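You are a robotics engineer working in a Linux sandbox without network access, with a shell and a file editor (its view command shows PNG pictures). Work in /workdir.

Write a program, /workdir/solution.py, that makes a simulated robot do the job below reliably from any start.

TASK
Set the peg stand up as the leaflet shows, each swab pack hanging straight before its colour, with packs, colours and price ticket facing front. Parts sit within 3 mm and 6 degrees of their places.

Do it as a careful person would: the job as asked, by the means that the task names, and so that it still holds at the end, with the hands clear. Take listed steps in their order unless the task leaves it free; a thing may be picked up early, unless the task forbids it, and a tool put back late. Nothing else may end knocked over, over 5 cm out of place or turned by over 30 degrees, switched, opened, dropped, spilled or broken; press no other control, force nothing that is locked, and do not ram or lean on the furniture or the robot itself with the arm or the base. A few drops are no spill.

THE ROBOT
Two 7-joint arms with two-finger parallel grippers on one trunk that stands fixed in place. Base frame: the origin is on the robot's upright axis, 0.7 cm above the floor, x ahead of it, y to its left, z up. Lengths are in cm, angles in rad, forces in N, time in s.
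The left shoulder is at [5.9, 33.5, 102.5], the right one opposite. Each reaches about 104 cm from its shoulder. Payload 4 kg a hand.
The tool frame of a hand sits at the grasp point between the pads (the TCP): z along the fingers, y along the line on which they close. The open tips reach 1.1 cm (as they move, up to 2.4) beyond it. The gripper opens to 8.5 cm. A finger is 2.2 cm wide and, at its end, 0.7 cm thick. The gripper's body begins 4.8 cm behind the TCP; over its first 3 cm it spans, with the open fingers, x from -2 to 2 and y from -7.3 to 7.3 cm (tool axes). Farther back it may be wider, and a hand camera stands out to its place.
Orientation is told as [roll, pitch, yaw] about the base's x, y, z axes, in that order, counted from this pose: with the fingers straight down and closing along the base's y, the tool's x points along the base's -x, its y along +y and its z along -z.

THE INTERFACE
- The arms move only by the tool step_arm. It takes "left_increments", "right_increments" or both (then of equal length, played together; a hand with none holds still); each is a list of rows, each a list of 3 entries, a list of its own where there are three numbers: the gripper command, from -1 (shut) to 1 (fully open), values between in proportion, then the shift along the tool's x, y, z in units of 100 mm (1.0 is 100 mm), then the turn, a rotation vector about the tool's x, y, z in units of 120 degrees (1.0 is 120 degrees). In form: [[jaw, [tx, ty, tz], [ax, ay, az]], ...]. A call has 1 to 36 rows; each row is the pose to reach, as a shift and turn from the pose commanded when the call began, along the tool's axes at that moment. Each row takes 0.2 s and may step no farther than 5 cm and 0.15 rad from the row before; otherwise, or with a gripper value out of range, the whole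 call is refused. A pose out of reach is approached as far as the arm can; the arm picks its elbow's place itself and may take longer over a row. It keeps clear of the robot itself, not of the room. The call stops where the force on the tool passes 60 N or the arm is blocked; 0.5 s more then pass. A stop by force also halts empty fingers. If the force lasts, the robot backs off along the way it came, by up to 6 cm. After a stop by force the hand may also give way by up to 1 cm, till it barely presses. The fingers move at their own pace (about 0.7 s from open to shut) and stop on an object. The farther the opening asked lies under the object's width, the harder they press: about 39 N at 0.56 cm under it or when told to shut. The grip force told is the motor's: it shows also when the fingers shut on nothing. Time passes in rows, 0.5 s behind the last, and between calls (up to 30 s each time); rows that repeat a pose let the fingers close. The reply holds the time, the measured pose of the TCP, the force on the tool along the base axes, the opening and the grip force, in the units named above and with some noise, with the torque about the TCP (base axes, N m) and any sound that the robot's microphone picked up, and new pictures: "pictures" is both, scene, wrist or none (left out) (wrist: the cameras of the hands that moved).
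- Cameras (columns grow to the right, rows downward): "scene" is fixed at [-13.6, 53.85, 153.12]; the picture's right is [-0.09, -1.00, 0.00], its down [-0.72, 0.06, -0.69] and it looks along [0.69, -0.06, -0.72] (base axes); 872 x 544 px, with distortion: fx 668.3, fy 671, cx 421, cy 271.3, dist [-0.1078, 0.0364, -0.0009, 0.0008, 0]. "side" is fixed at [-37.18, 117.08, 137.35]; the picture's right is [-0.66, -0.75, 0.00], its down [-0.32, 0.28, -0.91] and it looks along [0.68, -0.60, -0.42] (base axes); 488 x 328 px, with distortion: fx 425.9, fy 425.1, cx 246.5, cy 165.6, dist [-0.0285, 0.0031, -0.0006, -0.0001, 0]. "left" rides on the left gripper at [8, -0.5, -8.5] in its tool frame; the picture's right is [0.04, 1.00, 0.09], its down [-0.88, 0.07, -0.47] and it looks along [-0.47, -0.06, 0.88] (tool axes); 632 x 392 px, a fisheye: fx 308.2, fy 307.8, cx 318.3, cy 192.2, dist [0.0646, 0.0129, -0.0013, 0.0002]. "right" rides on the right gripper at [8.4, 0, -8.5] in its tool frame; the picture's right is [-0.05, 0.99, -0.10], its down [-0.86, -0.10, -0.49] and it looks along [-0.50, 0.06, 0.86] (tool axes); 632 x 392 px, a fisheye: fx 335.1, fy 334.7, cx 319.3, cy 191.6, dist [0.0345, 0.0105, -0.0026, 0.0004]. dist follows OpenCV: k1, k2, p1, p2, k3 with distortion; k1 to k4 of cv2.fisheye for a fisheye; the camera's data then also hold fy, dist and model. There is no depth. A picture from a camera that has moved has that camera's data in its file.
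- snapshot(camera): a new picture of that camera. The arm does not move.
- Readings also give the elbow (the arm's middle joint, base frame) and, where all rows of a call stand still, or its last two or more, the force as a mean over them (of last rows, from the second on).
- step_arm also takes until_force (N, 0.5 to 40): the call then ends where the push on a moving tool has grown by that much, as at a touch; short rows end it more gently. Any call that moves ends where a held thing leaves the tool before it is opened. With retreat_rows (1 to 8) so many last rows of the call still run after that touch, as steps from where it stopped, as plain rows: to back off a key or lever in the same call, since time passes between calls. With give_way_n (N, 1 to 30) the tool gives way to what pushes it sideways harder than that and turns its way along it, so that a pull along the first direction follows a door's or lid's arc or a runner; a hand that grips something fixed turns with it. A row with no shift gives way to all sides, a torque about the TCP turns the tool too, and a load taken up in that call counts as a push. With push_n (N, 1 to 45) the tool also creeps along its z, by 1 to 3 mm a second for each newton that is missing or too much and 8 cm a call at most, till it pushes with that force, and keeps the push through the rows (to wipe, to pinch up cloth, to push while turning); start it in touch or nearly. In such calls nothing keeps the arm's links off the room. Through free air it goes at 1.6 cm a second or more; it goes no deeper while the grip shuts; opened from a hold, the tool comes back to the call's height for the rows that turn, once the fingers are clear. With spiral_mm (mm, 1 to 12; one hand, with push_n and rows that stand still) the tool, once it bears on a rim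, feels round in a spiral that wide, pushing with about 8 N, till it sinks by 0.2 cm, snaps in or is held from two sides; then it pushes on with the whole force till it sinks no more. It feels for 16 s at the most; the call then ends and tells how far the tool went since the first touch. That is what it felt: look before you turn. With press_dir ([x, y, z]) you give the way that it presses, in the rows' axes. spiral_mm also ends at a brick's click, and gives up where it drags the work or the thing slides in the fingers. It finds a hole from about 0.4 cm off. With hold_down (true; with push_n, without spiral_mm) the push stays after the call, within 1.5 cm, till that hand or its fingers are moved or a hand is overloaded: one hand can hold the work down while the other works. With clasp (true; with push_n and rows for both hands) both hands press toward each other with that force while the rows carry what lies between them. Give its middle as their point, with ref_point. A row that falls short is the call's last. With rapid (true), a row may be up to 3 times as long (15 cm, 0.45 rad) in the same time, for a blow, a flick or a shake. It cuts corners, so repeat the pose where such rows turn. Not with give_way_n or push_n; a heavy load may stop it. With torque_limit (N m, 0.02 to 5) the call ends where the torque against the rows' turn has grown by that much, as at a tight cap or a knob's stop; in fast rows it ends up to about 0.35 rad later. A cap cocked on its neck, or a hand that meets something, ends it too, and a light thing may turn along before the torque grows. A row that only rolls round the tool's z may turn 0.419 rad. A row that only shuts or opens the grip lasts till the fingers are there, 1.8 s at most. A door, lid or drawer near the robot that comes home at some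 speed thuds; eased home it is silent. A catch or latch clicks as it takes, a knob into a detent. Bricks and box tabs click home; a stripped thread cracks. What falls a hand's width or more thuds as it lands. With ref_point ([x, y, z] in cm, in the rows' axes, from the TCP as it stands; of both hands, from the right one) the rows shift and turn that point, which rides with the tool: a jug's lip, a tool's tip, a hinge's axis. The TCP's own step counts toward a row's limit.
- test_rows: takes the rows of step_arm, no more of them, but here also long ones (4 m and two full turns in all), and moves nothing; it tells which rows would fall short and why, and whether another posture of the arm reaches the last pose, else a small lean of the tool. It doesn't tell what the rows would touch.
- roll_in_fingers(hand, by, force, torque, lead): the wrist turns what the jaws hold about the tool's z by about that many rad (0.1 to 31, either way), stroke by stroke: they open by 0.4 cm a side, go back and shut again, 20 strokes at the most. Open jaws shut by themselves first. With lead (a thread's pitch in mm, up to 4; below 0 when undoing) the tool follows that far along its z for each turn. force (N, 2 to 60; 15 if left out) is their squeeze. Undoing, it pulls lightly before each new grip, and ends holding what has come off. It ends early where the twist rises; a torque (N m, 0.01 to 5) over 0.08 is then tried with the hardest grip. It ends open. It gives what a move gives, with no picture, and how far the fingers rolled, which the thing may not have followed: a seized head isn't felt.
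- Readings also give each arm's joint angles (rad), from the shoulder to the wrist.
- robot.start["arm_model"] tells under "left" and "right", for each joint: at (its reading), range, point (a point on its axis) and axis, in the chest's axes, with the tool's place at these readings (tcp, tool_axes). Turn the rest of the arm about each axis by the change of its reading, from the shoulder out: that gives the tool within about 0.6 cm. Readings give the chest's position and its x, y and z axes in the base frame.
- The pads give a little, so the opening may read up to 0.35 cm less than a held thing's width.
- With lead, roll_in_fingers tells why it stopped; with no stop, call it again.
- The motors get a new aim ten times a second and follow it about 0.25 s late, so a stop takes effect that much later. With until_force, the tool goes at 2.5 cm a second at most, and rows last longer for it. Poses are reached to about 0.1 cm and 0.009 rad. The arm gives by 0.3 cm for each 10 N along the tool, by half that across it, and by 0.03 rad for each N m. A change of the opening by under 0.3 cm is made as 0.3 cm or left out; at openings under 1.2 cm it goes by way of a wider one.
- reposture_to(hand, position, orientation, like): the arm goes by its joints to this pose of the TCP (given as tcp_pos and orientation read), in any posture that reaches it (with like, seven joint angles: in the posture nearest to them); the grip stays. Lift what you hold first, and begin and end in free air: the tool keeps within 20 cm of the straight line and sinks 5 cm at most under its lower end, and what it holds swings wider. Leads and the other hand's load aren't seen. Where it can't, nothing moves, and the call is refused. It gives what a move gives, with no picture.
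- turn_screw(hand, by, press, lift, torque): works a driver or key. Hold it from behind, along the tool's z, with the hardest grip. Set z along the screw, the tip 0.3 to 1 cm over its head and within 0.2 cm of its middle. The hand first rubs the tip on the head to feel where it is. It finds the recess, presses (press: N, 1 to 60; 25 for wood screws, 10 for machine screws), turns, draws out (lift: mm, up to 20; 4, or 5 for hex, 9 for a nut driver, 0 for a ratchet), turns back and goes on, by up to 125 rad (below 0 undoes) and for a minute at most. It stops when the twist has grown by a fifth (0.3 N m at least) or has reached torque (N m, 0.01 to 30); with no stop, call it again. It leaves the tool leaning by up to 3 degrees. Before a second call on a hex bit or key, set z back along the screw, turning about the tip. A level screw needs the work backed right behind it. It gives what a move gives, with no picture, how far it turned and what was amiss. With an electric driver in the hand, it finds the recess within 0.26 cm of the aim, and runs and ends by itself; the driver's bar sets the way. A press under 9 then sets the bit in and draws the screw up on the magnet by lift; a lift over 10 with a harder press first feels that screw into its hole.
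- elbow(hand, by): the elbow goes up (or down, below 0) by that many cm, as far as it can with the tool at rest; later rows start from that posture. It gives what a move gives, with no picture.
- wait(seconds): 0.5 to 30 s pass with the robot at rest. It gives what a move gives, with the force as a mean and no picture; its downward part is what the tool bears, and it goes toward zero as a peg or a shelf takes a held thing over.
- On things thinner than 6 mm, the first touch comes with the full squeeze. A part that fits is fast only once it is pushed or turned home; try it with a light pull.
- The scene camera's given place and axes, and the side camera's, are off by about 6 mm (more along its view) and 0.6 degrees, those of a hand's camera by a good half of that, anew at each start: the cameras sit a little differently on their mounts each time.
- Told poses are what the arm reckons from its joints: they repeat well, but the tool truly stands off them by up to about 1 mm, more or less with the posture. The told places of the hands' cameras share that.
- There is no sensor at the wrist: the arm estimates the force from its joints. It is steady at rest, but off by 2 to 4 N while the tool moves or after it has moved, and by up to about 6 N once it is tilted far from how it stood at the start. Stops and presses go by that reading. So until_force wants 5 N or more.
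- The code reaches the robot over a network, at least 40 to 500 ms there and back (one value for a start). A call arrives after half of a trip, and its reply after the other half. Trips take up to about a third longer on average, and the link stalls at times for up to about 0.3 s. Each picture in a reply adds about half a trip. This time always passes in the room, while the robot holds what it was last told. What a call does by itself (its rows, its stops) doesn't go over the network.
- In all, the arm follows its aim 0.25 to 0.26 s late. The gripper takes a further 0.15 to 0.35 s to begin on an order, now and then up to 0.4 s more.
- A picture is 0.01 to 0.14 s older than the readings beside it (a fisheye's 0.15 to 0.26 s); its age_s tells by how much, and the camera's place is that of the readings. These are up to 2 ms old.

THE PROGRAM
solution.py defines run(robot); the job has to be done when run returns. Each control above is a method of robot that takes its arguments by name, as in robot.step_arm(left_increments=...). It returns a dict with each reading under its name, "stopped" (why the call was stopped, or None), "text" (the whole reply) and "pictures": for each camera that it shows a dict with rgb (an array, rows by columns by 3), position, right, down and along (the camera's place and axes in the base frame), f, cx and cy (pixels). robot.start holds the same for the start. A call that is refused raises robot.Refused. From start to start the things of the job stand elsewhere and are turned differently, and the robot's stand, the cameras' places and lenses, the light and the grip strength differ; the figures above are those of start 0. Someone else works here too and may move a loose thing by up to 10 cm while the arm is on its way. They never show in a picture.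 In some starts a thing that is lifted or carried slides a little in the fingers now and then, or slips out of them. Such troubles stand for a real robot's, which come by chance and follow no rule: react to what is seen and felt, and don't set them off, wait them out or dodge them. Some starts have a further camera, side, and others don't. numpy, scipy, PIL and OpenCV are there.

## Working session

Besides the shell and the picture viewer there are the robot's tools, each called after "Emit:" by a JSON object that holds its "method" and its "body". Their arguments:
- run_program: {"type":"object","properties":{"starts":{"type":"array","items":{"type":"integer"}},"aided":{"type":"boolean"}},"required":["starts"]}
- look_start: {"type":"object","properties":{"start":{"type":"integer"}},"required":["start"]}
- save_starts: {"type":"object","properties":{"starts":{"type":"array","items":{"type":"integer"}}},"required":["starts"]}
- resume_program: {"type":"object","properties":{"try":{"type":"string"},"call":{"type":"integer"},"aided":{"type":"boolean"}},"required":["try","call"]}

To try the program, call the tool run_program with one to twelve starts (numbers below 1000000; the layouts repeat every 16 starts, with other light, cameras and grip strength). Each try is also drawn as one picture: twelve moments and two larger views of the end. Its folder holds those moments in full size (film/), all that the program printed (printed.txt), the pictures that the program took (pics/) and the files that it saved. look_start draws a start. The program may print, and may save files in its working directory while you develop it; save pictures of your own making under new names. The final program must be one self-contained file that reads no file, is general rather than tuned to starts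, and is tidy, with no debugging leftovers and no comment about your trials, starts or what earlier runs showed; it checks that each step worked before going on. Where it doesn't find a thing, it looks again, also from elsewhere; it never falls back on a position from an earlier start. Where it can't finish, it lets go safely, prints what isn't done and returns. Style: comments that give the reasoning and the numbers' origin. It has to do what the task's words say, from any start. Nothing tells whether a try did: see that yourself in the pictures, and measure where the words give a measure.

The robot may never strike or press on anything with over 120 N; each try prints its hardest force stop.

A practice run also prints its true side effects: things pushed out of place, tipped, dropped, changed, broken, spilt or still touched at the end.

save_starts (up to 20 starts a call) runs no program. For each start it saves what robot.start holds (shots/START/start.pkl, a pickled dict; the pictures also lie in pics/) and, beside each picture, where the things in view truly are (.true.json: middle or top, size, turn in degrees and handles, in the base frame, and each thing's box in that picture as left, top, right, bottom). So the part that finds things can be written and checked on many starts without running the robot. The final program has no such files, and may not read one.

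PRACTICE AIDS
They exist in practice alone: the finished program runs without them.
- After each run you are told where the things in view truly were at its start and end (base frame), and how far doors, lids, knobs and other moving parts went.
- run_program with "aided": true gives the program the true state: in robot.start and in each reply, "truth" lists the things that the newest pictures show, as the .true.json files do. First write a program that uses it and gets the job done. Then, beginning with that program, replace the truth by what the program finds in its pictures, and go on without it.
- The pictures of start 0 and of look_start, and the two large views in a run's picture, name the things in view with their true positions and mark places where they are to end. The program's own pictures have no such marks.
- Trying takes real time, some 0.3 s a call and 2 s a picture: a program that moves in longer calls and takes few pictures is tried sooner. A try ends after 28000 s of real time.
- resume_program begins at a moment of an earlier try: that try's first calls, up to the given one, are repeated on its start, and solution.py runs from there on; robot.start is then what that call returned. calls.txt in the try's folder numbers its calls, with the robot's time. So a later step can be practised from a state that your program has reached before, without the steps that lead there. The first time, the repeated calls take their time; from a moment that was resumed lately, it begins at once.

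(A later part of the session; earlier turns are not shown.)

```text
truly, at the start (base frame, cm): back panel middle [46.5, 70.4, 80.8], turned 129.0 degrees; peg hook middle [23.4, 73.1, 72.8], turned -164.0 degrees; blue swab pack middle [59.7, 28.1, 77.1], turned -51.0 degrees; peg hook middle [64.6, 50.0, 73.7], turned 19.0 degrees; green swab pack middle [72.0, 24.3, 77.1], turned -51.0 degrees; peg hook middle [44.7, 35.2, 73.7], turned -23.0 degrees; orange swab pack middle [70.6, 37.0, 77.1], turned -51.0 degrees; price ticket middle [41.0, 66.0, 73.8], turned 129.0 degrees; stand foot middle [54.4, 46.7, 73.1], turned -51.0 degrees; peg stand board middle [54.4, 46.7, 72.7], turned -51.0 degrees
truly, at the end (base frame, cm): back panel middle [46.5, 70.4, 80.8], turned 129.0 degrees; peg hook middle [23.4, 73.1, 72.8], turned -164.0 degrees; blue swab pack middle [59.7, 28.1, 77.1], turned -51.0 degrees; peg hook middle [64.6, 50.0, 73.7], turned 19.0 degrees; green swab pack middle [72.0, 24.3, 77.1], turned -51.0 degrees; peg hook middle [44.7, 35.2, 73.7], turned -23.0 degrees; orange swab pack middle [70.6, 37.0, 77.1], turned -51.0 degrees; price ticket middle [41.0, 66.0, 73.8], turned 129.0 degrees; stand foot middle [54.4, 46.7, 73.1], turned -51.0 degrees; peg stand board middle [54.4, 46.7, 72.7], turned -51.0 degrees
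 0.012 -0.002  0.   ] [-0.004  0.005  0.007] [-0.154  0.499  0.442  1.485 -0.222  1.213 -1.632] [-1.6  0.1  1.5]
s4 True [-0.02   0.012 -0.02 ] [ 0.001 -0.003  0.003] [-0.497  0.323  0.6    1.759 -0.023  1.044 -1.176] [ 1.3  1.8 -0.4]
s5 True [ 0.032 -0.029  0.02 ] [-0.006  0.004 -0.003] [-0.689  0.141  0.265  1.901 -0.14   0.862  0.347] [-0.4  1.8  0.2]
s6 True [ 0.013 -0.027 -0.01 ] [ 0.002 -0.005 -0.002] [-0.716  0.817  0.264  0.813 -0.175  1.611  0.227] [-0.9  0.5  0.7]
s7 True [-0.055  0.049 -0.04 ] [-0.005  0.002  0.001] [-0.321  1.005  0.199  0.698 -0.255  1.792 -0.236] [-1.2  0.5 -0.5]
s8 True [-0.094 -0.019 -0.02 ] [-0.002  0.003 -0.005] [-0.117  0.658  0.239  1.815 -0.164  0.527 -0.246] [-1.9  1.1  1.1]
s9 True [ 0.03   0.053 -0.06 ] [0.004 0.001 0.005] [-0.091  0.876 -0.01   1.367  0.258  1.065  0.822] [-1.2  1.1  0.4]
s10 True [-0.032  0.035 -0.03 ] [-0.003 -0.002 -0.003] [-0.735  0.744 -0.3    1.731 -0.387  0.654  1.716] [0.9 1.3 0.3]
s11 True [ 0.018  0.005 -0.01 ] [-0.001 -0.004  0.001] [ 0.286  0.965  0.696  1.361 -0.185  1.164 -1.943] [-1.1  0.6  0.5]
s12 True [-0.075  0.046 -0.11 ] [ 0.003  0.002 -0.002] [-0.243  0.745  0.424  1.749 -0.775  0.824 -1.115] [-1.   0.5  1.2]
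hook True [-0.02 -0.02 -0.04] [-0.     0.002  0.001] [-1.044  0.391  0.239  1.759 -0.204  0.977  1.264] [-0.1  1.3 -1. ]
hook True [-0.06 -0.04  0.  ] [-0.003 -0.005 -0.001] [-1.105  0.389  0.012  1.752  0.082  0.963 -1.136] [-0.8 -0.2 -0.5]
pack True [-0.029 -0.022  0.03 ] [-0.001  0.001 -0.002] [ 0.016  0.625 -0.361  1.709  0.618  0.785 -1.41 ] [-0.2  0.1  0.5]
hook True [-0.05  0.08 -0.07] [-0.002  0.001 -0.002] [-0.293  0.859 -0.014  1.093  0.009  1.192  1.047] [0.6 0.9 1.8]
hook True [0.05 0.04 0.01] [0.005 0.002 0.   ] [-0.103  0.876  0.398  1.1   -0.316  1.223 -0.855] [-0.5  0.6 -0.1]
hook True [-0.04 -0.02  0.03] [0.002 0.005 0.006] [-0.131  0.421 -0.096  1.955  0.058  0.775  0.984] [-0.2  1.   1.5]
hook True [-0.01  0.06  0.01] [-0.002  0.001 -0.002] [ 0.108  0.415  0.23   1.967 -0.136  0.775 -0.902] [-1.   1.5  1.3]
Traceback (most recent call last):
  File "solution.py", line 416, in run
    c=np.array(t['centre']); top=t['foot_top_z'][1]; out=np.degrees(heading(c-a.shoulder))
                                 ~^^^^^^^^^^^^^^
KeyError: 'foot_top_z'

start 5: the program crashed; ended at 128 s after 58 calls; force stops 0; side effects: none; picture: runs/005_start5/film.png
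truly, at the start (base frame, cm): back panel middle [48.0, 71.9, 82.3], turned 129.0 degrees; peg hook middle [32.4, 72.9, 74.6], turned 24.0 degrees; blue swab pack middle [61.2, 29.7, 78.7], turned -51.0 degrees; peg hook middle [31.1, 51.8, 73.5], turned -73.0 degrees; green swab pack middle [73.5, 25.8, 78.7], turned -51.0 degrees; peg hook middle [63.4, 56.0, 75.2], turned -148.0 degrees; orange swab pack middle [72.1, 38.5, 78.7], turned -51.0 degrees; price ticket middle [42.6, 67.5, 75.3], turned 129.0 degrees; stand foot middle [55.9, 48.2, 74.7], turned -51.0 degrees; peg stand board middle [55.9, 48.2, 74.2], turned -51.0 degrees
truly, at the end (base frame, cm): back panel middle [48.0, 71.9, 82.3], turned 129.0 degrees; peg hook middle [32.4, 72.9, 74.6], turned 24.0 degrees; blue swab pack middle [61.2, 29.7, 78.7], turned -51.0 degrees; peg hook middle [31.1, 51.8, 73.5], turned -73.0 degrees; green swab pack middle [73.5, 25.8, 78.7], turned -51.0 degrees; peg hook middle [63.4, 56.0, 75.2], turned -148.0 degrees; orange swab pack middle [72.1, 38.5, 78.7], turned -51.0 degrees; price ticket middle [42.6, 67.5, 75.3], turned 129.0 degrees; stand foot middle [55.9, 48.2, 74.7], turned -51.0 degrees; peg stand board middle [55.9, 48.2, 74.2], turned -51.0 degrees; peg stand leaflet middle [91.4, 57.5, 85.9], turned -53.0 degrees; tip viewer board middle [66.6, 55.0, 54.9], turned -51.0 degrees
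006 -0.04 ] [-0.001  0.004  0.002] [-0.171  0.534  0.442  1.361 -0.227  1.3   -1.686] [-1.1  0.1  0.3]
s4 True [0.031 0.039 0.07 ] [ 0.001  0.005 -0.004] [-0.476  0.321  0.595  1.688 -0.007  1.131 -1.257] [-1.2  0.2 -3.4]
s5 True [0.022 0.056 0.04 ] [-0.005 -0.002  0.004] [-0.639  0.14   0.281  1.834 -0.11   0.92   0.232] [-2.5 -1.6 -2. ]
s6 True [-0.025  0.042 -0.02 ] [-0.001 -0.005  0.004] [-0.745  0.86   0.236  0.656 -0.169  1.721  0.154] [ 0.3 -0.6 -1.2]
s7 False [-14.291  24.869   6.98 ] [ 0.175 -0.199  0.004] [-0.745  0.86   0.236  0.656 -0.169  1.721  0.154] [ 0.3 -0.6 -1.2]
s8 True [-0.084  0.073 -0.04 ] [-0.     0.     0.002] [-0.152  0.661  0.204  1.707 -0.091  0.627 -0.361] [-0.7  0.5 -1.1]
s9 True [ 0.051 -0.038  0.01 ] [-0.     0.001  0.   ] [-0.14   0.909 -0.063  1.215  0.278  1.192  0.81 ] [ 1.7 -0.6  0.6]
s10 True [-0.013 -0.061  0.09 ] [ 0.001 -0.001  0.003] [-0.756  0.745 -0.36   1.646 -0.288  0.696  1.548] [ 2.  -0.3 -1.5]
s11 True [ 0.007  0.029 -0.02 ] [-0.004 -0.001 -0.002] [ 0.197  0.974  0.628  1.208 -0.134  1.285 -2.002] [-1.1 -2.2  1.2]
s12 True [ 0.034 -0.093 -0.02 ] [ 0.002 -0.002  0.003] [-0.271  0.733  0.38   1.662 -0.695  0.862 -1.267] [-0.6 -1.5  0.1]
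hook True [ 0.04  0.   -0.03] [ 0.     0.    -0.002] [-0.977  0.452  0.093  1.583 -0.136  1.073  1.185] [-0.6  0.5 -0.9]
hook True [-0.07 -0.04 -0.01] [-0.003  0.001  0.002] [-0.545  0.49   0.6    1.597 -0.223  1.089 -0.855] [ 0.6 -1.2 -2.1]
pack True [ 0.079 -0.173  0.   ] [-0.003  0.    -0.002] [ 0.375  0.599  0.236  1.649  0.108  0.749 -0.993] [-0.4  0.  -1. ]
hook True [-0.05  0.08  0.07] [0.002 0.002 0.004] [-0.49   0.3    0.192  2.201 -0.087  0.648  1.143] [-1.6  1.   0.3]
hook True [-0.06 -0.12 -0.07] [ 0.002 -0.004  0.001] [-0.396  0.304  0.309  2.213 -0.154  0.641 -0.876] [-0.2 -0.7  0.3]
hook True [ 0.    0.01 -0.02] [-0.002 -0.003 -0.003] [-0.435  0.867 -0.115  1.026  0.089  1.25   1.   ] [0.4 0.  0.5]
hook True [-0.08  0.   -0.01] [ 0.002 -0.002  0.004] [-0.255  0.866  0.291  1.042 -0.232  1.26  -0.913] [-1.4 -1.6  0.1]
Traceback (most recent call last):
  File "solution.py", line 416, in run
    c=np.array(t['centre']); top=t['foot_top_z'][1]; out=np.degrees(heading(c-a.shoulder))
                                 ~^^^^^^^^^^^^^^
KeyError: 'foot_top_z'

start 6: the program crashed; ended at 126 s after 58 calls; force stops 0; side effects: none; picture: runs/005_start6/film.png
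truly, at the start (base frame, cm): back panel middle [48.8, 72.9, 82.0], turned 129.0 degrees; peg hook middle [34.7, 81.5, 73.0], turned -70.0 degrees; blue swab pack middle [62.3, 29.7, 78.3], turned -51.0 degrees; peg hook middle [26.6, 69.2, 74.7], turned -112.0 degrees; green swab pack middle [74.8, 25.7, 78.3], turned -51.0 degrees; peg hook middle [39.4, 43.7, 73.0], turned -67.0 degrees; orange swab pack middle [73.4, 38.8, 78.3], turned -51.0 degrees; price ticket middle [43.3, 68.4, 74.8], turned 129.0 degrees; stand foot middle [56.9, 48.7, 74.2], turned -51.0 degrees; peg stand board middle [56.9, 48.7, 73.7], turned -51.0 degrees
truly, at the end (base frame, cm): back panel middle [48.8, 72.9, 82.0], turned 129.0 degrees; peg hook middle [34.7, 81.5, 73.0], turned -70.0 degrees; blue swab pack middle [62.3, 29.7, 78.3], turned -51.0 degrees; peg hook middle [26.6, 69.2, 74.7], turned -112.0 degrees; green swab pack middle [74.8, 25.7, 78.3], turned -51.0 degrees; peg hook middle [39.4, 43.7, 73.0], turned -67.0 degrees; orange swab pack middle [73.4, 38.8, 78.3], turned -51.0 degrees; price ticket middle [43.3, 68.4, 74.8], turned 129.0 degrees; stand foot middle [56.9, 48.7, 74.2], turned -51.0 degrees; peg stand board middle [56.9, 48.7, 73.7], turned -51.0 degrees; tip viewer board middle [67.5, 55.4, 54.4], turned -51.0 degrees
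03   0.   ] [ 0.002  0.001 -0.002] [-0.218  0.541  0.389  1.337 -0.202  1.304 -1.641] [1.2 0.  1.1]
s4 True [ 0.039  0.024 -0.05 ] [-0.001  0.002 -0.002] [-0.571  0.361  0.503  1.62  -0.009  1.141 -1.204] [-0.1 -0.4 -0.1]
s5 True [0.05  0.073 0.02 ] [ 0.006 -0.004  0.003] [-0.764  0.182  0.164  1.782 -0.112  0.922  0.293] [ 1.7 -1.7 -0.2]
s6 True [-0.048 -0.035  0.06 ] [-0.003 -0.003 -0.004] [-0.768  0.942  0.176  0.48  -0.133  1.812  0.175] [ 0.8 -2.1 -1.4]
s7 False [-12.527  25.698   7.06 ] [ 0.161 -0.206 -0.003] [-0.768  0.942  0.176  0.48  -0.133  1.812  0.175] [ 0.8 -2.1 -1.4]
s8 True [ 0.105 -0.037 -0.1  ] [-0.002 -0.005 -0.003] [-0.204  0.663  0.15   1.698 -0.059  0.62  -0.319] [ 0.5 -1.4  0.1]
s9 True [0.049 0.055 0.05 ] [ 0.006 -0.002  0.   ] [-0.175  0.902 -0.126  1.237  0.347  1.176  0.817] [-0.2  1.7 -0.5]
s10 True [-0.064 -0.053 -0.09 ] [-0.004 -0.001  0.001] [-0.801  0.777 -0.419  1.607 -0.215  0.735  1.548] [ 1.9 -2.1 -0.3]
s11 True [-0.034 -0.003 -0.02 ] [0.001 0.001 0.002] [ 0.182  0.958  0.585  1.227 -0.08   1.251 -1.99 ] [-0.6 -0.6  0.7]
s12 True [-0.086  0.058 -0.07 ] [-0.002  0.001 -0.   ] [-0.319  0.745  0.337  1.621 -0.649  0.885 -1.243] [ 1.2 -2.7  0.5]
hook True [-0.06  0.03 -0.04] [-0.002  0.009  0.007] [-1.059  0.667  0.035  1.286 -0.101  1.157  1.129] [ 0.7 -2.5  0.1]
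hook True [ 0.01  0.07 -0.01] [ 0.003 -0.004 -0.002] [-0.7    0.7    0.555  1.311 -0.304  1.169 -0.834] [-0.9 -0.3  0.8]
pack True [-0.019  0.108 -0.02 ] [-0.001  0.004 -0.002] [ 0.354  0.614  0.232  1.632  0.093  0.74  -0.916] [ 0.2 -2.9 -1.4]
hook True [ 0.01  0.05 -0.09] [-0.     0.007 -0.002] [-0.944  0.325  0.22   1.785 -0.169  1.012  1.236] [ 0.8 -0.6  1.9]
hook True [-0.05 -0.03 -0.02] [-0.005  0.002 -0.001] [-0.525  0.358  0.639  1.798 -0.164  1.014 -0.888] [ 1.3 -3.5 -0.2]
hook True [ 0.01 -0.05 -0.03] [ 0.001 -0.001  0.003] [-0.325  0.379 -0.016  2.094  0.01   0.667  1.035] [ 0.8 -0.6  0.5]
hook True [-0.06  0.    0.  ] [-0.003  0.001 -0.002] [-0.157  0.379  0.204  2.1   -0.126  0.677 -0.909] [ 0.6 -1.   0.8]
Traceback (most recent call last):
  File "solution.py", line 416, in run
    c=np.array(t['centre']); top=t['foot_top_z'][1]; out=np.degrees(heading(c-a.shoulder))
                                 ~^^^^^^^^^^^^^^
KeyError: 'foot_top_z'

start 7: the program crashed; ended at 131 s after 62 calls; force stops 0; side effects: none; picture: runs/005_start7/film.png
truly, at the start (base frame, cm): back panel middle [36.6, 71.6, 81.4], turned 136.0 degrees; peg hook middle [16.3, 59.8, 73.4], turned -179.0 degrees; blue swab pack middle [55.5, 30.3, 77.7], turned -44.0 degrees; peg hook middle [32.4, 48.6, 74.1], turned -53.0 degrees; green swab pack middle [68.4, 27.9, 77.7], turned -44.0 degrees; peg hook middle [23.2, 77.8, 72.4], turned -111.0 degrees; orange swab pack middle [65.4, 40.7, 77.7], turned -44.0 degrees; price ticket middle [31.6, 66.4, 74.2], turned 136.0 degrees; stand foot middle [47.7, 48.5, 73.5], turned -44.0 degrees; peg stand board middle [47.7, 48.5, 73.1], turned -44.0 degrees; peg stand leaflet middle [81.4, 58.4, 84.7], turned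 -43.0 degrees
truly, at the end (base frame, cm): back panel middle [36.6, 71.6, 81.4], turned 136.0 degrees; peg hook middle [16.3, 59.8, 73.4], turned -179.0 degrees; blue swab pack middle [55.5, 30.3, 77.7], turned -44.0 degrees; peg hook middle [32.4, 48.6, 74.1], turned -53.0 degrees; green swab pack middle [68.4, 27.9, 77.7], turned -44.0 degrees; peg hook middle [23.2, 77.8, 72.4], turned -111.0 degrees; orange swab pack middle [65.4, 40.7, 77.7], turned -44.0 degrees; price ticket middle [31.6, 66.4, 74.2], turned 136.0 degrees; stand foot middle [47.7, 48.5, 73.5], turned -44.0 degrees; peg stand board middle [47.7, 48.5, 73.1], turned -44.0 degrees
.054 -0.05 ] [ 0.001  0.001 -0.004] [-0.183  0.368  0.445  1.689 -0.171  1.124 -1.677] [-2.  -2.8 -1.4]
s4 True [-0.051  0.002 -0.01 ] [-0.003  0.001  0.004] [-0.555  0.192  0.649  1.925  0.054  0.998 -1.196] [-1.4 -2.7 -0.8]
s5 True [ 0.008 -0.016  0.01 ] [-0.001  0.004  0.001] [-0.616 -0.003  0.461  2.058 -0.094  0.841  0.346] [-1.4 -1.2 -1.1]
s6 True [0.01  0.026 0.06 ] [-0.001 -0.002  0.001] [-0.714  0.667  0.44   1.129 -0.244  1.484  0.323] [-2.1 -2.3 -0.7]
s7 True [-0.016  0.118 -0.04 ] [ 0.002 -0.002  0.003] [-0.3    0.84   0.344  1.07  -0.323  1.614 -0.166] [-1.3 -3.5  0.2]
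s8 True [0.041 0.027 0.04 ] [-0.002 -0.    -0.004] [-0.084  0.585  0.337  2.002 -0.272  0.435 -0.19 ] [-2.  -2.3  1.2]
s9 True [-0.012 -0.021  0.05 ] [ 0.002 -0.001  0.003] [-0.045  0.785  0.133  1.574  0.143  0.948  0.834] [-1.1 -1.6  0.9]
s10 True [-0.074 -0.049 -0.06 ] [ 0.001  0.007 -0.   ] [-0.716  0.637 -0.138  1.941 -0.646  0.593  1.937] [-1.1 -0.4 -0.3]
s11 True [ 0.076 -0.029 -0.03 ] [-0.004 -0.001  0.   ] [-0.026  0.798  0.14   1.545  0.272  1.091 -2.379] [-2.8 -2.7  1. ]
s12 True [-0.075 -0.048 -0.07 ] [-0.001  0.006 -0.008] [-0.646  0.639 -0.072  1.936 -0.407  0.562 -1.415] [-1.6 -1.8  0.4]
hook True [-0.01 -0.02 -0.02] [-0.004 -0.005  0.004] [-1.292  0.243 -0.091  2.257  0.026  0.648  1.021] [-0.7 -2.5 -1.1]
hook True [ 0.   -0.06  0.  ] [-0.001  0.004 -0.004] [-1.216  0.236 -0.016  2.262  0.012  0.646 -1.054] [-0.2 -1.8  0. ]
pack True [ 0.021  0.001 -0.04 ] [ 0.003 -0.004  0.002] [-0.056  0.564 -0.438  1.831  0.688  0.785 -1.588] [-2.4 -1.9  0.4]
hook True [ 0.   -0.06  0.04] [ 0.008 -0.001 -0.001] [-0.623  0.093 -0.014  2.11  -0.091  0.897  1.178] [-2.2 -1.2  1. ]
hook True [-0.03 -0.07 -0.03] [ 0.002 -0.007  0.001] [-0.408  0.091  0.054  2.117  0.093  0.892 -1.175] [ 0.1 -1.4 -0.4]
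hook True [-0.01  0.02 -0.01] [-0.002 -0.004  0.007] [-1.244  0.494  0.024  1.627 -0.112  0.986  1.161] [-1.2 -2.2  1.2]
hook True [-0.06  0.03  0.08] [0.003 0.002 0.   ] [-0.785  0.527  0.56   1.644 -0.232  1.002 -0.853] [-0.6 -1.7 -0.1]
Traceback (most recent call last):
  File "solution.py", line 416, in run
    c=np.array(t['centre']); top=t['foot_top_z'][1]; out=np.degrees(heading(c-a.shoulder))
                                 ~^^^^^^^^^^^^^^
KeyError: 'foot_top_z'

start 8: the program crashed; ended at 119 s after 62 calls; force stops 0; side effects: none; picture: runs/005_start8/film.png
truly, at the start (base frame, cm): back panel middle [34.4, 68.0, 80.7], turned 142.0 degrees; peg hook middle [21.4, 56.1, 73.7], turned 14.0 degrees; blue swab pack middle [56.3, 29.9, 77.1], turned -41.0 degrees; peg hook middle [37.8, 35.7, 72.8], turned -114.0 degrees; green swab pack middle [68.9, 28.0, 77.1], turned -42.0 degrees; peg hook middle [33.0, 47.5, 73.7], turned 18.0 degrees; orange swab pack middle [65.5, 40.4, 77.1], turned -41.0 degrees; price ticket middle [32.2, 65.4, 73.7], turned 139.0 degrees; stand foot middle [48.1, 47.3, 73.1], turned -41.0 degrees; peg stand board middle [48.1, 47.3, 72.7], turned -41.0 degrees; peg stand leaflet middle [80.8, 54.2, 84.3], turned -40.0 degrees
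truly, at the end (base frame, cm): back panel middle [34.4, 68.0, 80.7], turned 142.0 degrees; peg hook middle [21.4, 56.1, 73.7], turned 14.0 degrees; blue swab pack middle [56.3, 29.9, 77.1], turned -41.0 degrees; peg hook middle [37.8, 35.7, 72.8], turned -114.0 degrees; green swab pack middle [68.9, 28.0, 77.1], turned -42.0 degrees; peg hook middle [33.0, 47.5, 73.7], turned 18.0 degrees; orange swab pack middle [65.5, 40.4, 77.1], turned -41.0 degrees; price ticket middle [32.2, 65.4, 73.7], turned 139.0 degrees; stand foot middle [48.1, 47.3, 73.1], turned -41.0 degrees; peg stand board middle [48.1, 47.3, 72.7], turned -41.0 degrees
 0.052 -0.007  0.07 ] [ 0.001 -0.003 -0.002] [-0.131  0.38   0.476  1.747 -0.197  1.058 -1.733] [ 0.3  0.3 -0.1]
s4 True [0.013 0.092 0.02 ] [0.001 0.001 0.003] [-0.48   0.169  0.693  2.028  0.075  0.929 -1.292] [ 0.2 -1.2  0.6]
s5 True [-0.06  -0.001  0.02 ] [-0.002  0.005 -0.002] [-0.51  -0.033  0.518  2.155 -0.045  0.761  0.223] [-0.1 -0.5 -0.3]
s6 True [ 0.035 -0.038  0.02 ] [-0.001 -0.002  0.   ] [-0.665  0.641  0.496  1.258 -0.274  1.398  0.311] [-0.3 -0.1 -0.1]
s7 True [-0.048  0.017 -0.07 ] [-0.     0.005  0.002] [-0.276  0.857  0.384  1.112 -0.372  1.571 -0.188] [ 0.6 -2.7  0.8]
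s8 True [ 0.033 -0.002 -0.01 ] [-0.002 -0.    -0.004] [-0.03   0.637  0.372  2.012 -0.356  0.394 -0.197] [ 0.1 -0.6 -0.3]
s9 True [-0.056 -0.028 -0.04 ] [ 0.002 -0.003  0.005] [-0.002  0.836  0.188  1.559  0.079  0.925  0.817] [1.2 0.1 2.4]
s10 True [-0.003  0.016  0.   ] [-0.004 -0.002 -0.   ] [-0.71   0.672 -0.159  1.983 -0.738  0.497  1.979] [ 0.7 -0.9 -1.3]
s11 True [ 0.047  0.046 -0.03 ] [ 0.003 -0.003 -0.004] [-0.03   0.843  0.119  1.525  0.272  1.082 -2.45 ] [ 0.2 -0.9  0.7]
s12 True [-0.01   0.039 -0.03 ] [-0.    -0.     0.002] [-0.661  0.675 -0.131  1.976 -0.393  0.454 -1.497] [ 0.9 -0.7 -0.3]
hook True [0.06 0.   0.  ] [ 0.002  0.003 -0.002] [-1.225  0.234 -0.286  2.278  0.115  0.644  0.92 ] [-0.2 -0.7 -0.4]
hook True [-0.06 -0.03 -0.03] [-0.    -0.004  0.   ] [-1.14   0.222 -0.171  2.286  0.058  0.635 -1.105] [-0.3 -0.3  0.1]
pack True [-0.053 -0.041 -0.02 ] [-0.003 -0.001 -0.001] [-0.045  0.6   -0.442  1.789  0.691  0.81  -1.641] [-1.1 -0.8 -0.8]
hook True [ 0.03 -0.01 -0.03] [-0.004  0.002 -0.001] [-0.115  0.314 -0.028  2.176  0.009  0.654  1.045] [-0.5 -0.4  0.2]
hook True [-0.04  0.02  0.03] [ 0.     0.    -0.006] [ 0.059  0.307  0.183  2.185 -0.091  0.656 -0.937] [ 0.  -1.  -0.4]
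hook True [-0.07  0.    0.05] [0.001 0.006 0.002] [-0.38   0.103  0.213  2.121 -0.124  0.892  1.222] [0.7 0.  0.5]
hook True [-0.01  0.03  0.05] [-0.001  0.004  0.002] [-0.124  0.103  0.323  2.122  0.059  0.885 -1.134] [ 0.7 -0.8  0.8]
Traceback (most recent call last):
  File "solution.py", line 416, in run
    c=np.array(t['centre']); top=t['foot_top_z'][1]; out=np.degrees(heading(c-a.shoulder))
                                 ~^^^^^^^^^^^^^^
KeyError: 'foot_top_z'

start 10: the program crashed; ended at 123 s after 60 calls; force stops 0; side effects: none; picture: runs/005_start10/film.png
truly, at the start (base frame, cm): back panel middle [30.3, 75.2, 82.7], turned 141.0 degrees; peg hook middle [8.5, 70.7, 74.6], turned -50.0 degrees; blue swab pack middle [52.3, 36.2, 79.0], turned -39.0 degrees; peg hook middle [15.4, 59.3, 75.5], turned 16.0 degrees; green swab pack middle [65.2, 34.9, 79.0], turned -39.0 degrees; peg hook middle [43.5, 38.0, 75.5], turned -138.0 degrees; orange swab pack middle [61.1, 47.2, 79.0], turned -38.0 degrees; price ticket middle [25.9, 69.7, 75.6], turned 141.0 degrees; stand foot middle [43.1, 53.4, 74.9], turned -39.0 degrees; peg stand board middle [43.1, 53.4, 74.5], turned -39.0 degrees
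truly, at the end (base frame, cm): back panel middle [30.3, 75.2, 82.7], turned 141.0 degrees; peg hook middle [8.5, 70.7, 74.6], turned -50.0 degrees; blue swab pack middle [52.3, 36.2, 79.0], turned -39.0 degrees; peg hook middle [15.4, 59.3, 75.5], turned 16.0 degrees; green swab pack middle [65.2, 34.9, 79.0], turned -39.0 degrees; peg hook middle [43.5, 38.0, 75.5], turned -138.0 degrees; orange swab pack middle [61.1, 47.2, 79.0], turned -38.0 degrees; price ticket middle [25.9, 69.7, 75.6], turned 141.0 degrees; stand foot middle [43.1, 53.4, 74.9], turned -39.0 degrees; peg stand board middle [43.1, 53.4, 74.5], turned -39.0 degrees; tip viewer board middle [52.1, 62.2, 55.2], turned -39.0 degrees
.2 -0.7]
s3 True [ 0.023  0.003 -0.04 ] [0.005 0.01  0.002] [-0.634  0.279  0.084  1.717 -0.016  1.148 -1.744] [ 0.6 -0.5 -0.6]
s4 True [ 0.118 -0.001 -0.01 ] [0.005 0.003 0.003] [-1.08   0.154  0.295  1.871  0.133  1.044 -1.157] [-2.7 -1.1 -1.8]
s5 True [-0.018 -0.021 -0.09 ] [-0.     0.003  0.001] [-1.14  -0.016  0.208  2.002 -0.138  0.923  0.529] [ 0.  -0.5 -1.7]
s6 True [ 0.024  0.04  -0.01 ] [-0.003 -0.004  0.002] [-1.054  0.623  0.134  1.103 -0.059  1.504  0.281] [ 1.3 -0.2 -0.1]
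s7 True [0.06  0.034 0.05 ] [ 0. -0.  0.] [-0.581  0.744  0.082  1.161 -0.136  1.58  -0.216] [0.  1.4 1.5]
s8 True [-0.06   0.019 -0.01 ] [ 0.004  0.002 -0.001] [-0.426  0.48   0.12   2.086  0.023  0.417 -0.38 ] [-0.9  0.  -2.2]
s9 True [-0.023  0.094  0.01 ] [ 0.002 -0.001  0.002] [-0.374  0.696 -0.136  1.702  0.374  0.939  0.689] [-0.6 -0.2 -1.2]
s10 True [ 0.016 -0.063 -0.09 ] [-0.003  0.003  0.003] [-1.086  0.593 -0.36   1.99  -0.433  0.588  1.827] [-1.4  1.4  1.2]
s11 True [-0.004 -0.003  0.03 ] [-0.001 -0.002  0.004] [-0.007  0.719  0.41   1.693  0.124  1.007 -2.189] [ 1.5  0.  -0.4]
s12 True [-0.005  0.06   0.01 ] [ 0.002 -0.006  0.001] [-0.63   0.562  0.248  2.012 -0.667  0.674 -1.077] [-1.6 -0.3 -1.2]
hook True [-0.03  0.01 -0.04] [-0.001  0.003  0.   ] [-1.347  0.243  0.274  1.909 -0.171  0.97   1.25 ] [ 0.8 -0.7  0.5]
hook True [-0.02  0.    0.03] [-0.001  0.003  0.   ] [-0.955  0.264  0.609  1.918 -0.091  0.96  -0.958] [ 0.3 -0.5  0.3]
pack True [0.018 0.081 0.01 ] [0.001 0.001 0.002] [ 0.131  0.436  0.     1.929  0.365  0.672 -1.297] [-1.5 -0.3 -0.2]
hook True [-0.01  0.04 -0.07] [ 0.002  0.002 -0.004] [-0.944  0.175  0.328  2.26  -0.082  0.717  1.152] [-1.1  0.5 -0.2]
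hook True [-0.02  0.05 -0.02] [0.002 0.001 0.   ] [-0.911  0.175  0.368  2.26  -0.093  0.721 -0.929] [1.4 1.1 1.6]
hook True [-0.01  0.05 -0.02] [-0.    -0.003  0.005] [-0.377  0.386 -0.314  1.957  0.157  0.82   0.887] [0.8 0.3 0.1]
hook True [-0.02  0.01  0.  ] [ 0.005 -0.002 -0.003] [-0.147  0.363 -0.019  1.965  0.016  0.812 -1.058] [-0.2 -1.  -0.1]
Traceback (most recent call last):
  File "solution.py", line 416, in run
    c=np.array(t['centre']); top=t['foot_top_z'][1]; out=np.degrees(heading(c-a.shoulder))
                                 ~^^^^^^^^^^^^^^
KeyError: 'foot_top_z'

start 11: the program crashed; ended at 117 s after 60 calls; force stops 0; side effects: none; picture: runs/005_start11/film.png
truly, at the start (base frame, cm): back panel middle [32.0, 75.0, 83.2], turned 130.0 degrees; peg hook middle [24.6, 55.2, 75.7], turned 2.0 degrees; blue swab pack middle [52.0, 32.6, 79.4], turned -46.0 degrees; peg hook middle [22.9, 72.4, 75.7], turned -138.0 degrees; green swab pack middle [65.1, 29.4, 79.4], turned -46.0 degrees; peg hook middle [33.3, 46.2, 75.7], turned -91.0 degrees; orange swab pack middle [62.7, 42.8, 79.4], turned -46.0 degrees; price ticket middle [29.4, 70.9, 75.8], turned 134.0 degrees; stand foot middle [44.9, 51.7, 75.1], turned -46.0 degrees; peg stand board middle [44.9, 51.7, 74.7], turned -46.0 degrees
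truly, at the end (base frame, cm): back panel middle [32.0, 75.0, 83.2], turned 130.0 degrees; peg hook middle [24.6, 55.2, 75.7], turned 2.0 degrees; blue swab pack middle [52.0, 32.6, 79.4], turned -46.0 degrees; peg hook middle [22.9, 72.4, 75.7], turned -138.0 degrees; green swab pack middle [65.1, 29.4, 79.4], turned -46.0 degrees; peg hook middle [33.3, 46.2, 75.7], turned -91.0 degrees; orange swab pack middle [62.7, 42.8, 79.4], turned -46.0 degrees; price ticket middle [29.4, 70.9, 75.8], turned 134.0 degrees; stand foot middle [44.9, 51.7, 75.1], turned -46.0 degrees; peg stand board middle [44.9, 51.7, 74.7], turned -46.0 degrees
 -0.009 -0.04 ] [-0.    -0.003 -0.006] [-0.599  0.304  0.059  1.684 -0.021  1.154 -1.688] [-0.9 -1.2  0.1]
s4 True [0.092 0.049 0.02 ] [-0.002  0.004 -0.001] [-1.042  0.202  0.253  1.806  0.122  1.059 -1.122] [-0.1 -2.   0.6]
s5 True [ 0.071 -0.038 -0.01 ] [0.005 0.002 0.002] [-1.162  0.033  0.103  1.953 -0.15   0.923  0.555] [-1.7 -1.1 -0.7]
s6 True [-0.037  0.034 -0.04 ] [ 0.002 -0.006  0.001] [-1.011  0.668  0.058  1.021 -0.017  1.534  0.272] [-1.3 -0.7  0.2]
s7 True [-0.024  0.025  0.04 ] [-0.005 -0.001 -0.002] [-0.543  0.773  0.019  1.107 -0.094  1.607 -0.211] [-0.7  1.   1. ]
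s8 True [-0.087 -0.056  0.   ] [0.002 0.005 0.001] [-0.419  0.494  0.056  2.053  0.073  0.435 -0.384] [ 0.1 -1.2  0.6]
s9 True [-0.069  0.047  0.03 ] [-0.001 -0.004  0.001] [-0.356  0.709 -0.206  1.688  0.429  0.953  0.688] [ 0.9 -1.3  0.3]
s10 True [-0.041 -0.092 -0.12 ] [-0.006 -0.003  0.006] [-1.079  0.632 -0.445  1.946 -0.332  0.604  1.768] [-1.5 -1.3  0.1]
s11 True [-0.051 -0.122 -0.02 ] [-0.     0.002 -0.003] [ 0.031  0.719  0.368  1.679  0.166  1.004 -2.18 ] [ 0.5 -1.6  1.2]
s12 True [-0.092  0.1   -0.04 ] [-0.001  0.007 -0.001] [-0.602  0.585  0.197  1.953 -0.586  0.703 -1.121] [-0.8 -0.8 -0.4]
hook True [-0.03 -0.02 -0.02] [-0.001 -0.004  0.001] [-0.757  0.183  0.141  2.224 -0.042  0.735  1.101] [-0.3 -0.9  0.2]
hook True [-0.07  0.03  0.  ] [ 0.003  0.001 -0.004] [-0.764  0.183  0.131  2.222 -0.031  0.737 -1.   ] [-0.3 -0.2  0.1]
pack True [-0.029  0.131  0.01 ] [-0.004  0.001  0.002] [ 0.021  0.428 -0.243  1.937  0.503  0.712 -1.395] [-0.1 -1.3  0.5]
hook True [-0.01 -0.02 -0.06] [ 0.    -0.002 -0.002] [-1.368  0.346 -0.192  1.721 -0.016  1.038  1.08 ] [-0.6 -1.3  1. ]
hook True [-0.01  0.03  0.03] [-0.003  0.003 -0.001] [-0.941  0.337  0.229  1.728  0.003  1.045 -1.058] [-0.9 -0.7  1.6]
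hook True [-0.01 -0.04 -0.07] [0.003 0.001 0.   ] [-0.785  0.241 -0.398  2.171  0.14   0.752  0.892] [-1.4 -0.9  0. ]
hook True [-0.09 -0.07  0.01] [-0.002  0.005 -0.007] [-0.684  0.232 -0.274  2.169  0.091  0.757 -1.14 ] [-1.  -1.   0.1]
Traceback (most recent call last):
  File "solution.py", line 416, in run
    c=np.array(t['centre']); top=t['foot_top_z'][1]; out=np.degrees(heading(c-a.shoulder))
                                 ~^^^^^^^^^^^^^^
KeyError: 'foot_top_z'

start 13: the program crashed; ended at 117 s after 61 calls; force stops 0; side effects: none; picture: runs/005_start13/film.png
truly, at the start (base frame, cm): back panel middle [31.9, 77.4, 82.1], turned 136.0 degrees; peg hook middle [20.5, 67.5, 75.0], turned -147.0 degrees; blue swab pack middle [49.8, 36.7, 78.5], turned -44.0 degrees; peg hook middle [11.8, 74.5, 75.0], turned -169.0 degrees; green swab pack middle [62.4, 34.2, 78.5], turned -44.0 degrees; peg hook middle [45.8, 67.8, 75.0], turned -157.0 degrees; orange swab pack middle [59.6, 46.8, 78.5], turned -44.0 degrees; price ticket middle [27.0, 72.4, 75.1], turned 136.0 degrees; stand foot middle [42.4, 54.7, 74.4], turned -44.0 degrees; peg stand board middle [42.4, 54.7, 74.0], turned -44.0 degrees
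truly, at the end (base frame, cm): back panel middle [31.9, 77.4, 82.1], turned 136.0 degrees; peg hook middle [20.5, 67.5, 75.0], turned -147.0 degrees; blue swab pack middle [49.8, 36.7, 78.5], turned -44.0 degrees; peg hook middle [11.8, 74.5, 75.0], turned -169.0 degrees; green swab pack middle [62.4, 34.2, 78.5], turned -44.0 degrees; peg hook middle [45.8, 67.8, 75.0], turned -157.0 degrees; orange swab pack middle [59.6, 46.8, 78.5], turned -44.0 degrees; price ticket middle [27.0, 72.4, 75.1], turned 136.0 degrees; stand foot middle [42.4, 54.7, 74.4], turned -44.0 degrees; peg stand board middle [42.4, 54.7, 74.0], turned -44.0 degrees; peg stand leaflet middle [77.1, 70.0, 85.6], turned -39.0 degrees
1]
s3 True [0.086 0.02  0.07 ] [ 0.004  0.001 -0.004] [-0.412  0.361  0.368  1.686 -0.138  1.119 -1.534] [-0.9 -0.8 -0.4]
s4 True [0.002 0.038 0.   ] [ 0.004  0.001 -0.001] [-0.838  0.284  0.557  1.803 -0.003  0.997 -0.986] [-0.7  0.4 -1.3]
s5 True [-0.039  0.    -0.03 ] [-0.005  0.005  0.002] [-1.038  0.106  0.272  1.943 -0.199  0.883  0.628] [-1.1  0.8 -0.4]
s6 True [0.053 0.003 0.1  ] [-0.001 -0.002 -0.002] [-0.949  0.731  0.234  0.97  -0.127  1.536  0.358] [ 0.7  1.5 -1.9]
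s7 True [0.066 0.064 0.05 ] [ 0.001 -0.003 -0.004] [-0.496  0.817  0.18   1.089 -0.18   1.592 -0.11 ] [ 0.1  0.  -1.1]
s8 True [-0.127 -0.027 -0.04 ] [-0.004  0.004  0.002] [-0.379  0.557  0.188  2.042 -0.148  0.391 -0.124] [-1.8 -0.1 -1. ]
s9 True [0.021 0.075 0.04 ] [ 0.004  0.    -0.002] [-0.269  0.74  -0.009  1.682  0.311  0.874  0.831] [-0.9 -1.1 -1.4]
s10 True [-0.061  0.047 -0.1  ] [ 0.    -0.002 -0.001] [-0.99   0.665 -0.269  1.911 -0.473  0.632  1.953] [0.7 1.8 1.7]
s11 True [-0.031 -0.003  0.06 ] [-0.001  0.003  0.003] [ 0.134  0.815  0.623  1.674 -0.052  0.951 -1.957] [-1.2 -0.6 -2.6]
s12 True [-0.062  0.108 -0.06 ] [0.001 0.001 0.001] [-0.504  0.665  0.398  1.929 -0.773  0.759 -0.915] [ 0.3 -1.1  0.4]
hook True [0.03 0.05 0.04] [ 0.003 -0.001  0.007] [-0.995  0.227  0.297  1.916 -0.176  0.976  1.248] [-0.8 -0.1 -0.9]
hook True [-0.09  0.03 -0.05] [-0.    -0.    -0.002] [-0.583  0.255  0.66   1.923 -0.099  0.969 -0.942] [ 1.8  0.5 -1.4]
pack True [ 0.051 -0.019  0.05 ] [-0.003  0.003  0.003] [ 0.232  0.384  0.162  2.047  0.258  0.562 -1.086] [-0.8  0.  -1.3]
hook True [0.02 0.02 0.02] [ 0.002  0.001 -0.004] [-1.199  0.332  0.387  1.782 -0.237  1.03   1.304] [-0.9  0.5 -0.8]
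hook True [ 0.02  0.05 -0.05] [0.005 0.    0.001] [-1.344  0.323  0.042  1.777  0.079  1.    -1.136] [-0.2  1.3 -1.4]
hook True [-0.02  0.02  0.07] [-0.007  0.001  0.006] [-1.145  0.658 -0.675  1.363  0.34   1.203  0.794] [-2.4  0.9 -1.5]
hook True [-0.01 -0.04 -0.04] [ 0.002  0.    -0.001] [-0.738  0.564 -0.108  1.386  0.15   1.161 -1.175] [-1.4 -0.1 -2.6]
Traceback (most recent call last):
  File "solution.py", line 416, in run
    c=np.array(t['centre']); top=t['foot_top_z'][1]; out=np.degrees(heading(c-a.shoulder))
                                 ~^^^^^^^^^^^^^^
KeyError: 'foot_top_z'

start 14: the program crashed; ended at 126 s after 62 calls; force stops 0; side effects: none; picture: runs/005_start14/film.png
truly, at the start (base frame, cm): back panel middle [32.7, 71.4, 81.8], turned 139.0 degrees; peg hook middle [9.3, 60.7, 72.8], turned -63.0 degrees; blue swab pack middle [53.3, 32.8, 78.1], turned -42.0 degrees; peg hook middle [29.4, 42.9, 72.8], turned -36.0 degrees; green swab pack middle [66.3, 30.8, 78.1], turned -42.0 degrees; peg hook middle [22.9, 59.7, 74.5], turned 173.0 degrees; orange swab pack middle [62.9, 43.5, 78.1], turned -42.0 degrees; price ticket middle [28.5, 68.3, 74.6], turned 138.0 degrees; stand foot middle [45.0, 50.8, 73.9], turned -42.0 degrees; peg stand board middle [45.0, 50.8, 73.5], turned -42.0 degrees
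truly, at the end (base frame, cm): back panel middle [32.7, 71.4, 81.8], turned 139.0 degrees; peg hook middle [9.3, 60.7, 72.8], turned -63.0 degrees; blue swab pack middle [53.3, 32.8, 78.1], turned -42.0 degrees; peg hook middle [29.4, 42.9, 72.8], turned -36.0 degrees; green swab pack middle [66.3, 30.8, 78.1], turned -42.0 degrees; peg hook middle [22.9, 59.7, 74.5], turned 173.0 degrees; orange swab pack middle [62.9, 43.5, 78.1], turned -42.0 degrees; price ticket middle [28.5, 68.3, 74.6], turned 138.0 degrees; stand foot middle [45.0, 50.8, 73.9], turned -42.0 degrees; peg stand board middle [45.0, 50.8, 73.5], turned -42.0 degrees
0.066 0.015 0.03 ] [-0.003 -0.004 -0.008] [-0.251  0.337  0.471  1.738 -0.175  1.107 -1.676] [ 0.  -0.2  1.5]
s4 True [ 0.041 -0.039 -0.04 ] [-0.002  0.    -0.001] [-0.621  0.155  0.693  1.967  0.072  0.986 -1.194] [-0.4 -2.2  0.9]
s5 True [-0.085  0.001 -0.02 ] [0.002 0.002 0.004] [-0.625 -0.049  0.553  2.098 -0.059  0.834  0.323] [-0.8 -0.2 -0.2]
s6 True [ 0.057 -0.008  0.05 ] [ 0.002 -0.001 -0.001] [-0.761  0.639  0.529  1.203 -0.279  1.457  0.367] [-1.1 -2.2  0.3]
s7 True [-0.097 -0.004 -0.02 ] [-0.006 -0.004  0.005] [-0.356  0.81   0.419  1.147 -0.37   1.593 -0.129] [-1.1 -0.2  0.1]
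s8 True [-0.117  0.061  0.01 ] [ 0.001  0.002 -0.   ] [-0.122  0.571  0.398  2.051 -0.337  0.417 -0.145] [-0.1 -1.5  0.9]
s9 True [-0.03  -0.004 -0.06 ] [ 0.001  0.002 -0.004] [-0.08   0.771  0.213  1.623  0.079  0.918  0.876] [-0.5 -1.2  0.7]
s10 True [-0.061  0.009 -0.09 ] [-0.001  0.001  0.001] [-0.757  0.611 -0.051  1.998 -0.77   0.597  2.056] [-0.1 -0.9  0.3]
s11 True [-0.001 -0.071 -0.02 ] [0.002 0.    0.001] [-0.14   0.777  0.089  1.592  0.312  1.079 -2.442] [-0.6 -1.4  1.1]
s12 True [-0.112 -0.118  0.   ] [-0.006  0.003 -0.003] [-0.771  0.62  -0.105  1.988 -0.403  0.527 -1.422] [ 1.  -0.2  1.7]
hook True [ 0.    0.06 -0.05] [-0.003  0.001 -0.002] [-1.466  0.264 -0.01   2.304  0.005  0.576  1.049] [ 0.3 -1.3  0.8]
hook True [-0.01  0.09 -0.06] [ 0.002 -0.001 -0.006] [-1.429  0.262  0.037  2.307 -0.019  0.571 -1.014] [ 0.3 -2.3 -0.5]
pack True [-0.052 -0.049 -0.03 ] [0.001 0.004 0.002] [-0.119  0.534 -0.469  1.874  0.686  0.803 -1.665] [-0.9 -1.5  0. ]
hook True [-0.01  0.02  0.03] [ 0.003 -0.002 -0.   ] [-0.422  0.215 -0.023  2.379  0.014  0.545  1.037] [0.4 0.5 0.9]
hook True [-0.11 -0.03  0.03] [ 0.002  0.004 -0.   ] [-0.435  0.216 -0.038  2.377  0.021  0.552 -1.068] [0.6 0.3 0.1]
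hook True [ 0.08 -0.02 -0.01] [-0.002  0.     0.003] [-0.819  0.108  0.297  2.082 -0.14   0.927  1.234] [-1.3 -1.5  1.6]
hook True [-0.02 -0.03 -0.05] [ 0.001  0.006 -0.005] [-0.572  0.11   0.393  2.086  0.051  0.916 -1.115] [-0.4 -0.6  0.7]
Traceback (most recent call last):
  File "solution.py", line 416, in run
    c=np.array(t['centre']); top=t['foot_top_z'][1]; out=np.degrees(heading(c-a.shoulder))
                                 ~^^^^^^^^^^^^^^
KeyError: 'foot_top_z'
```

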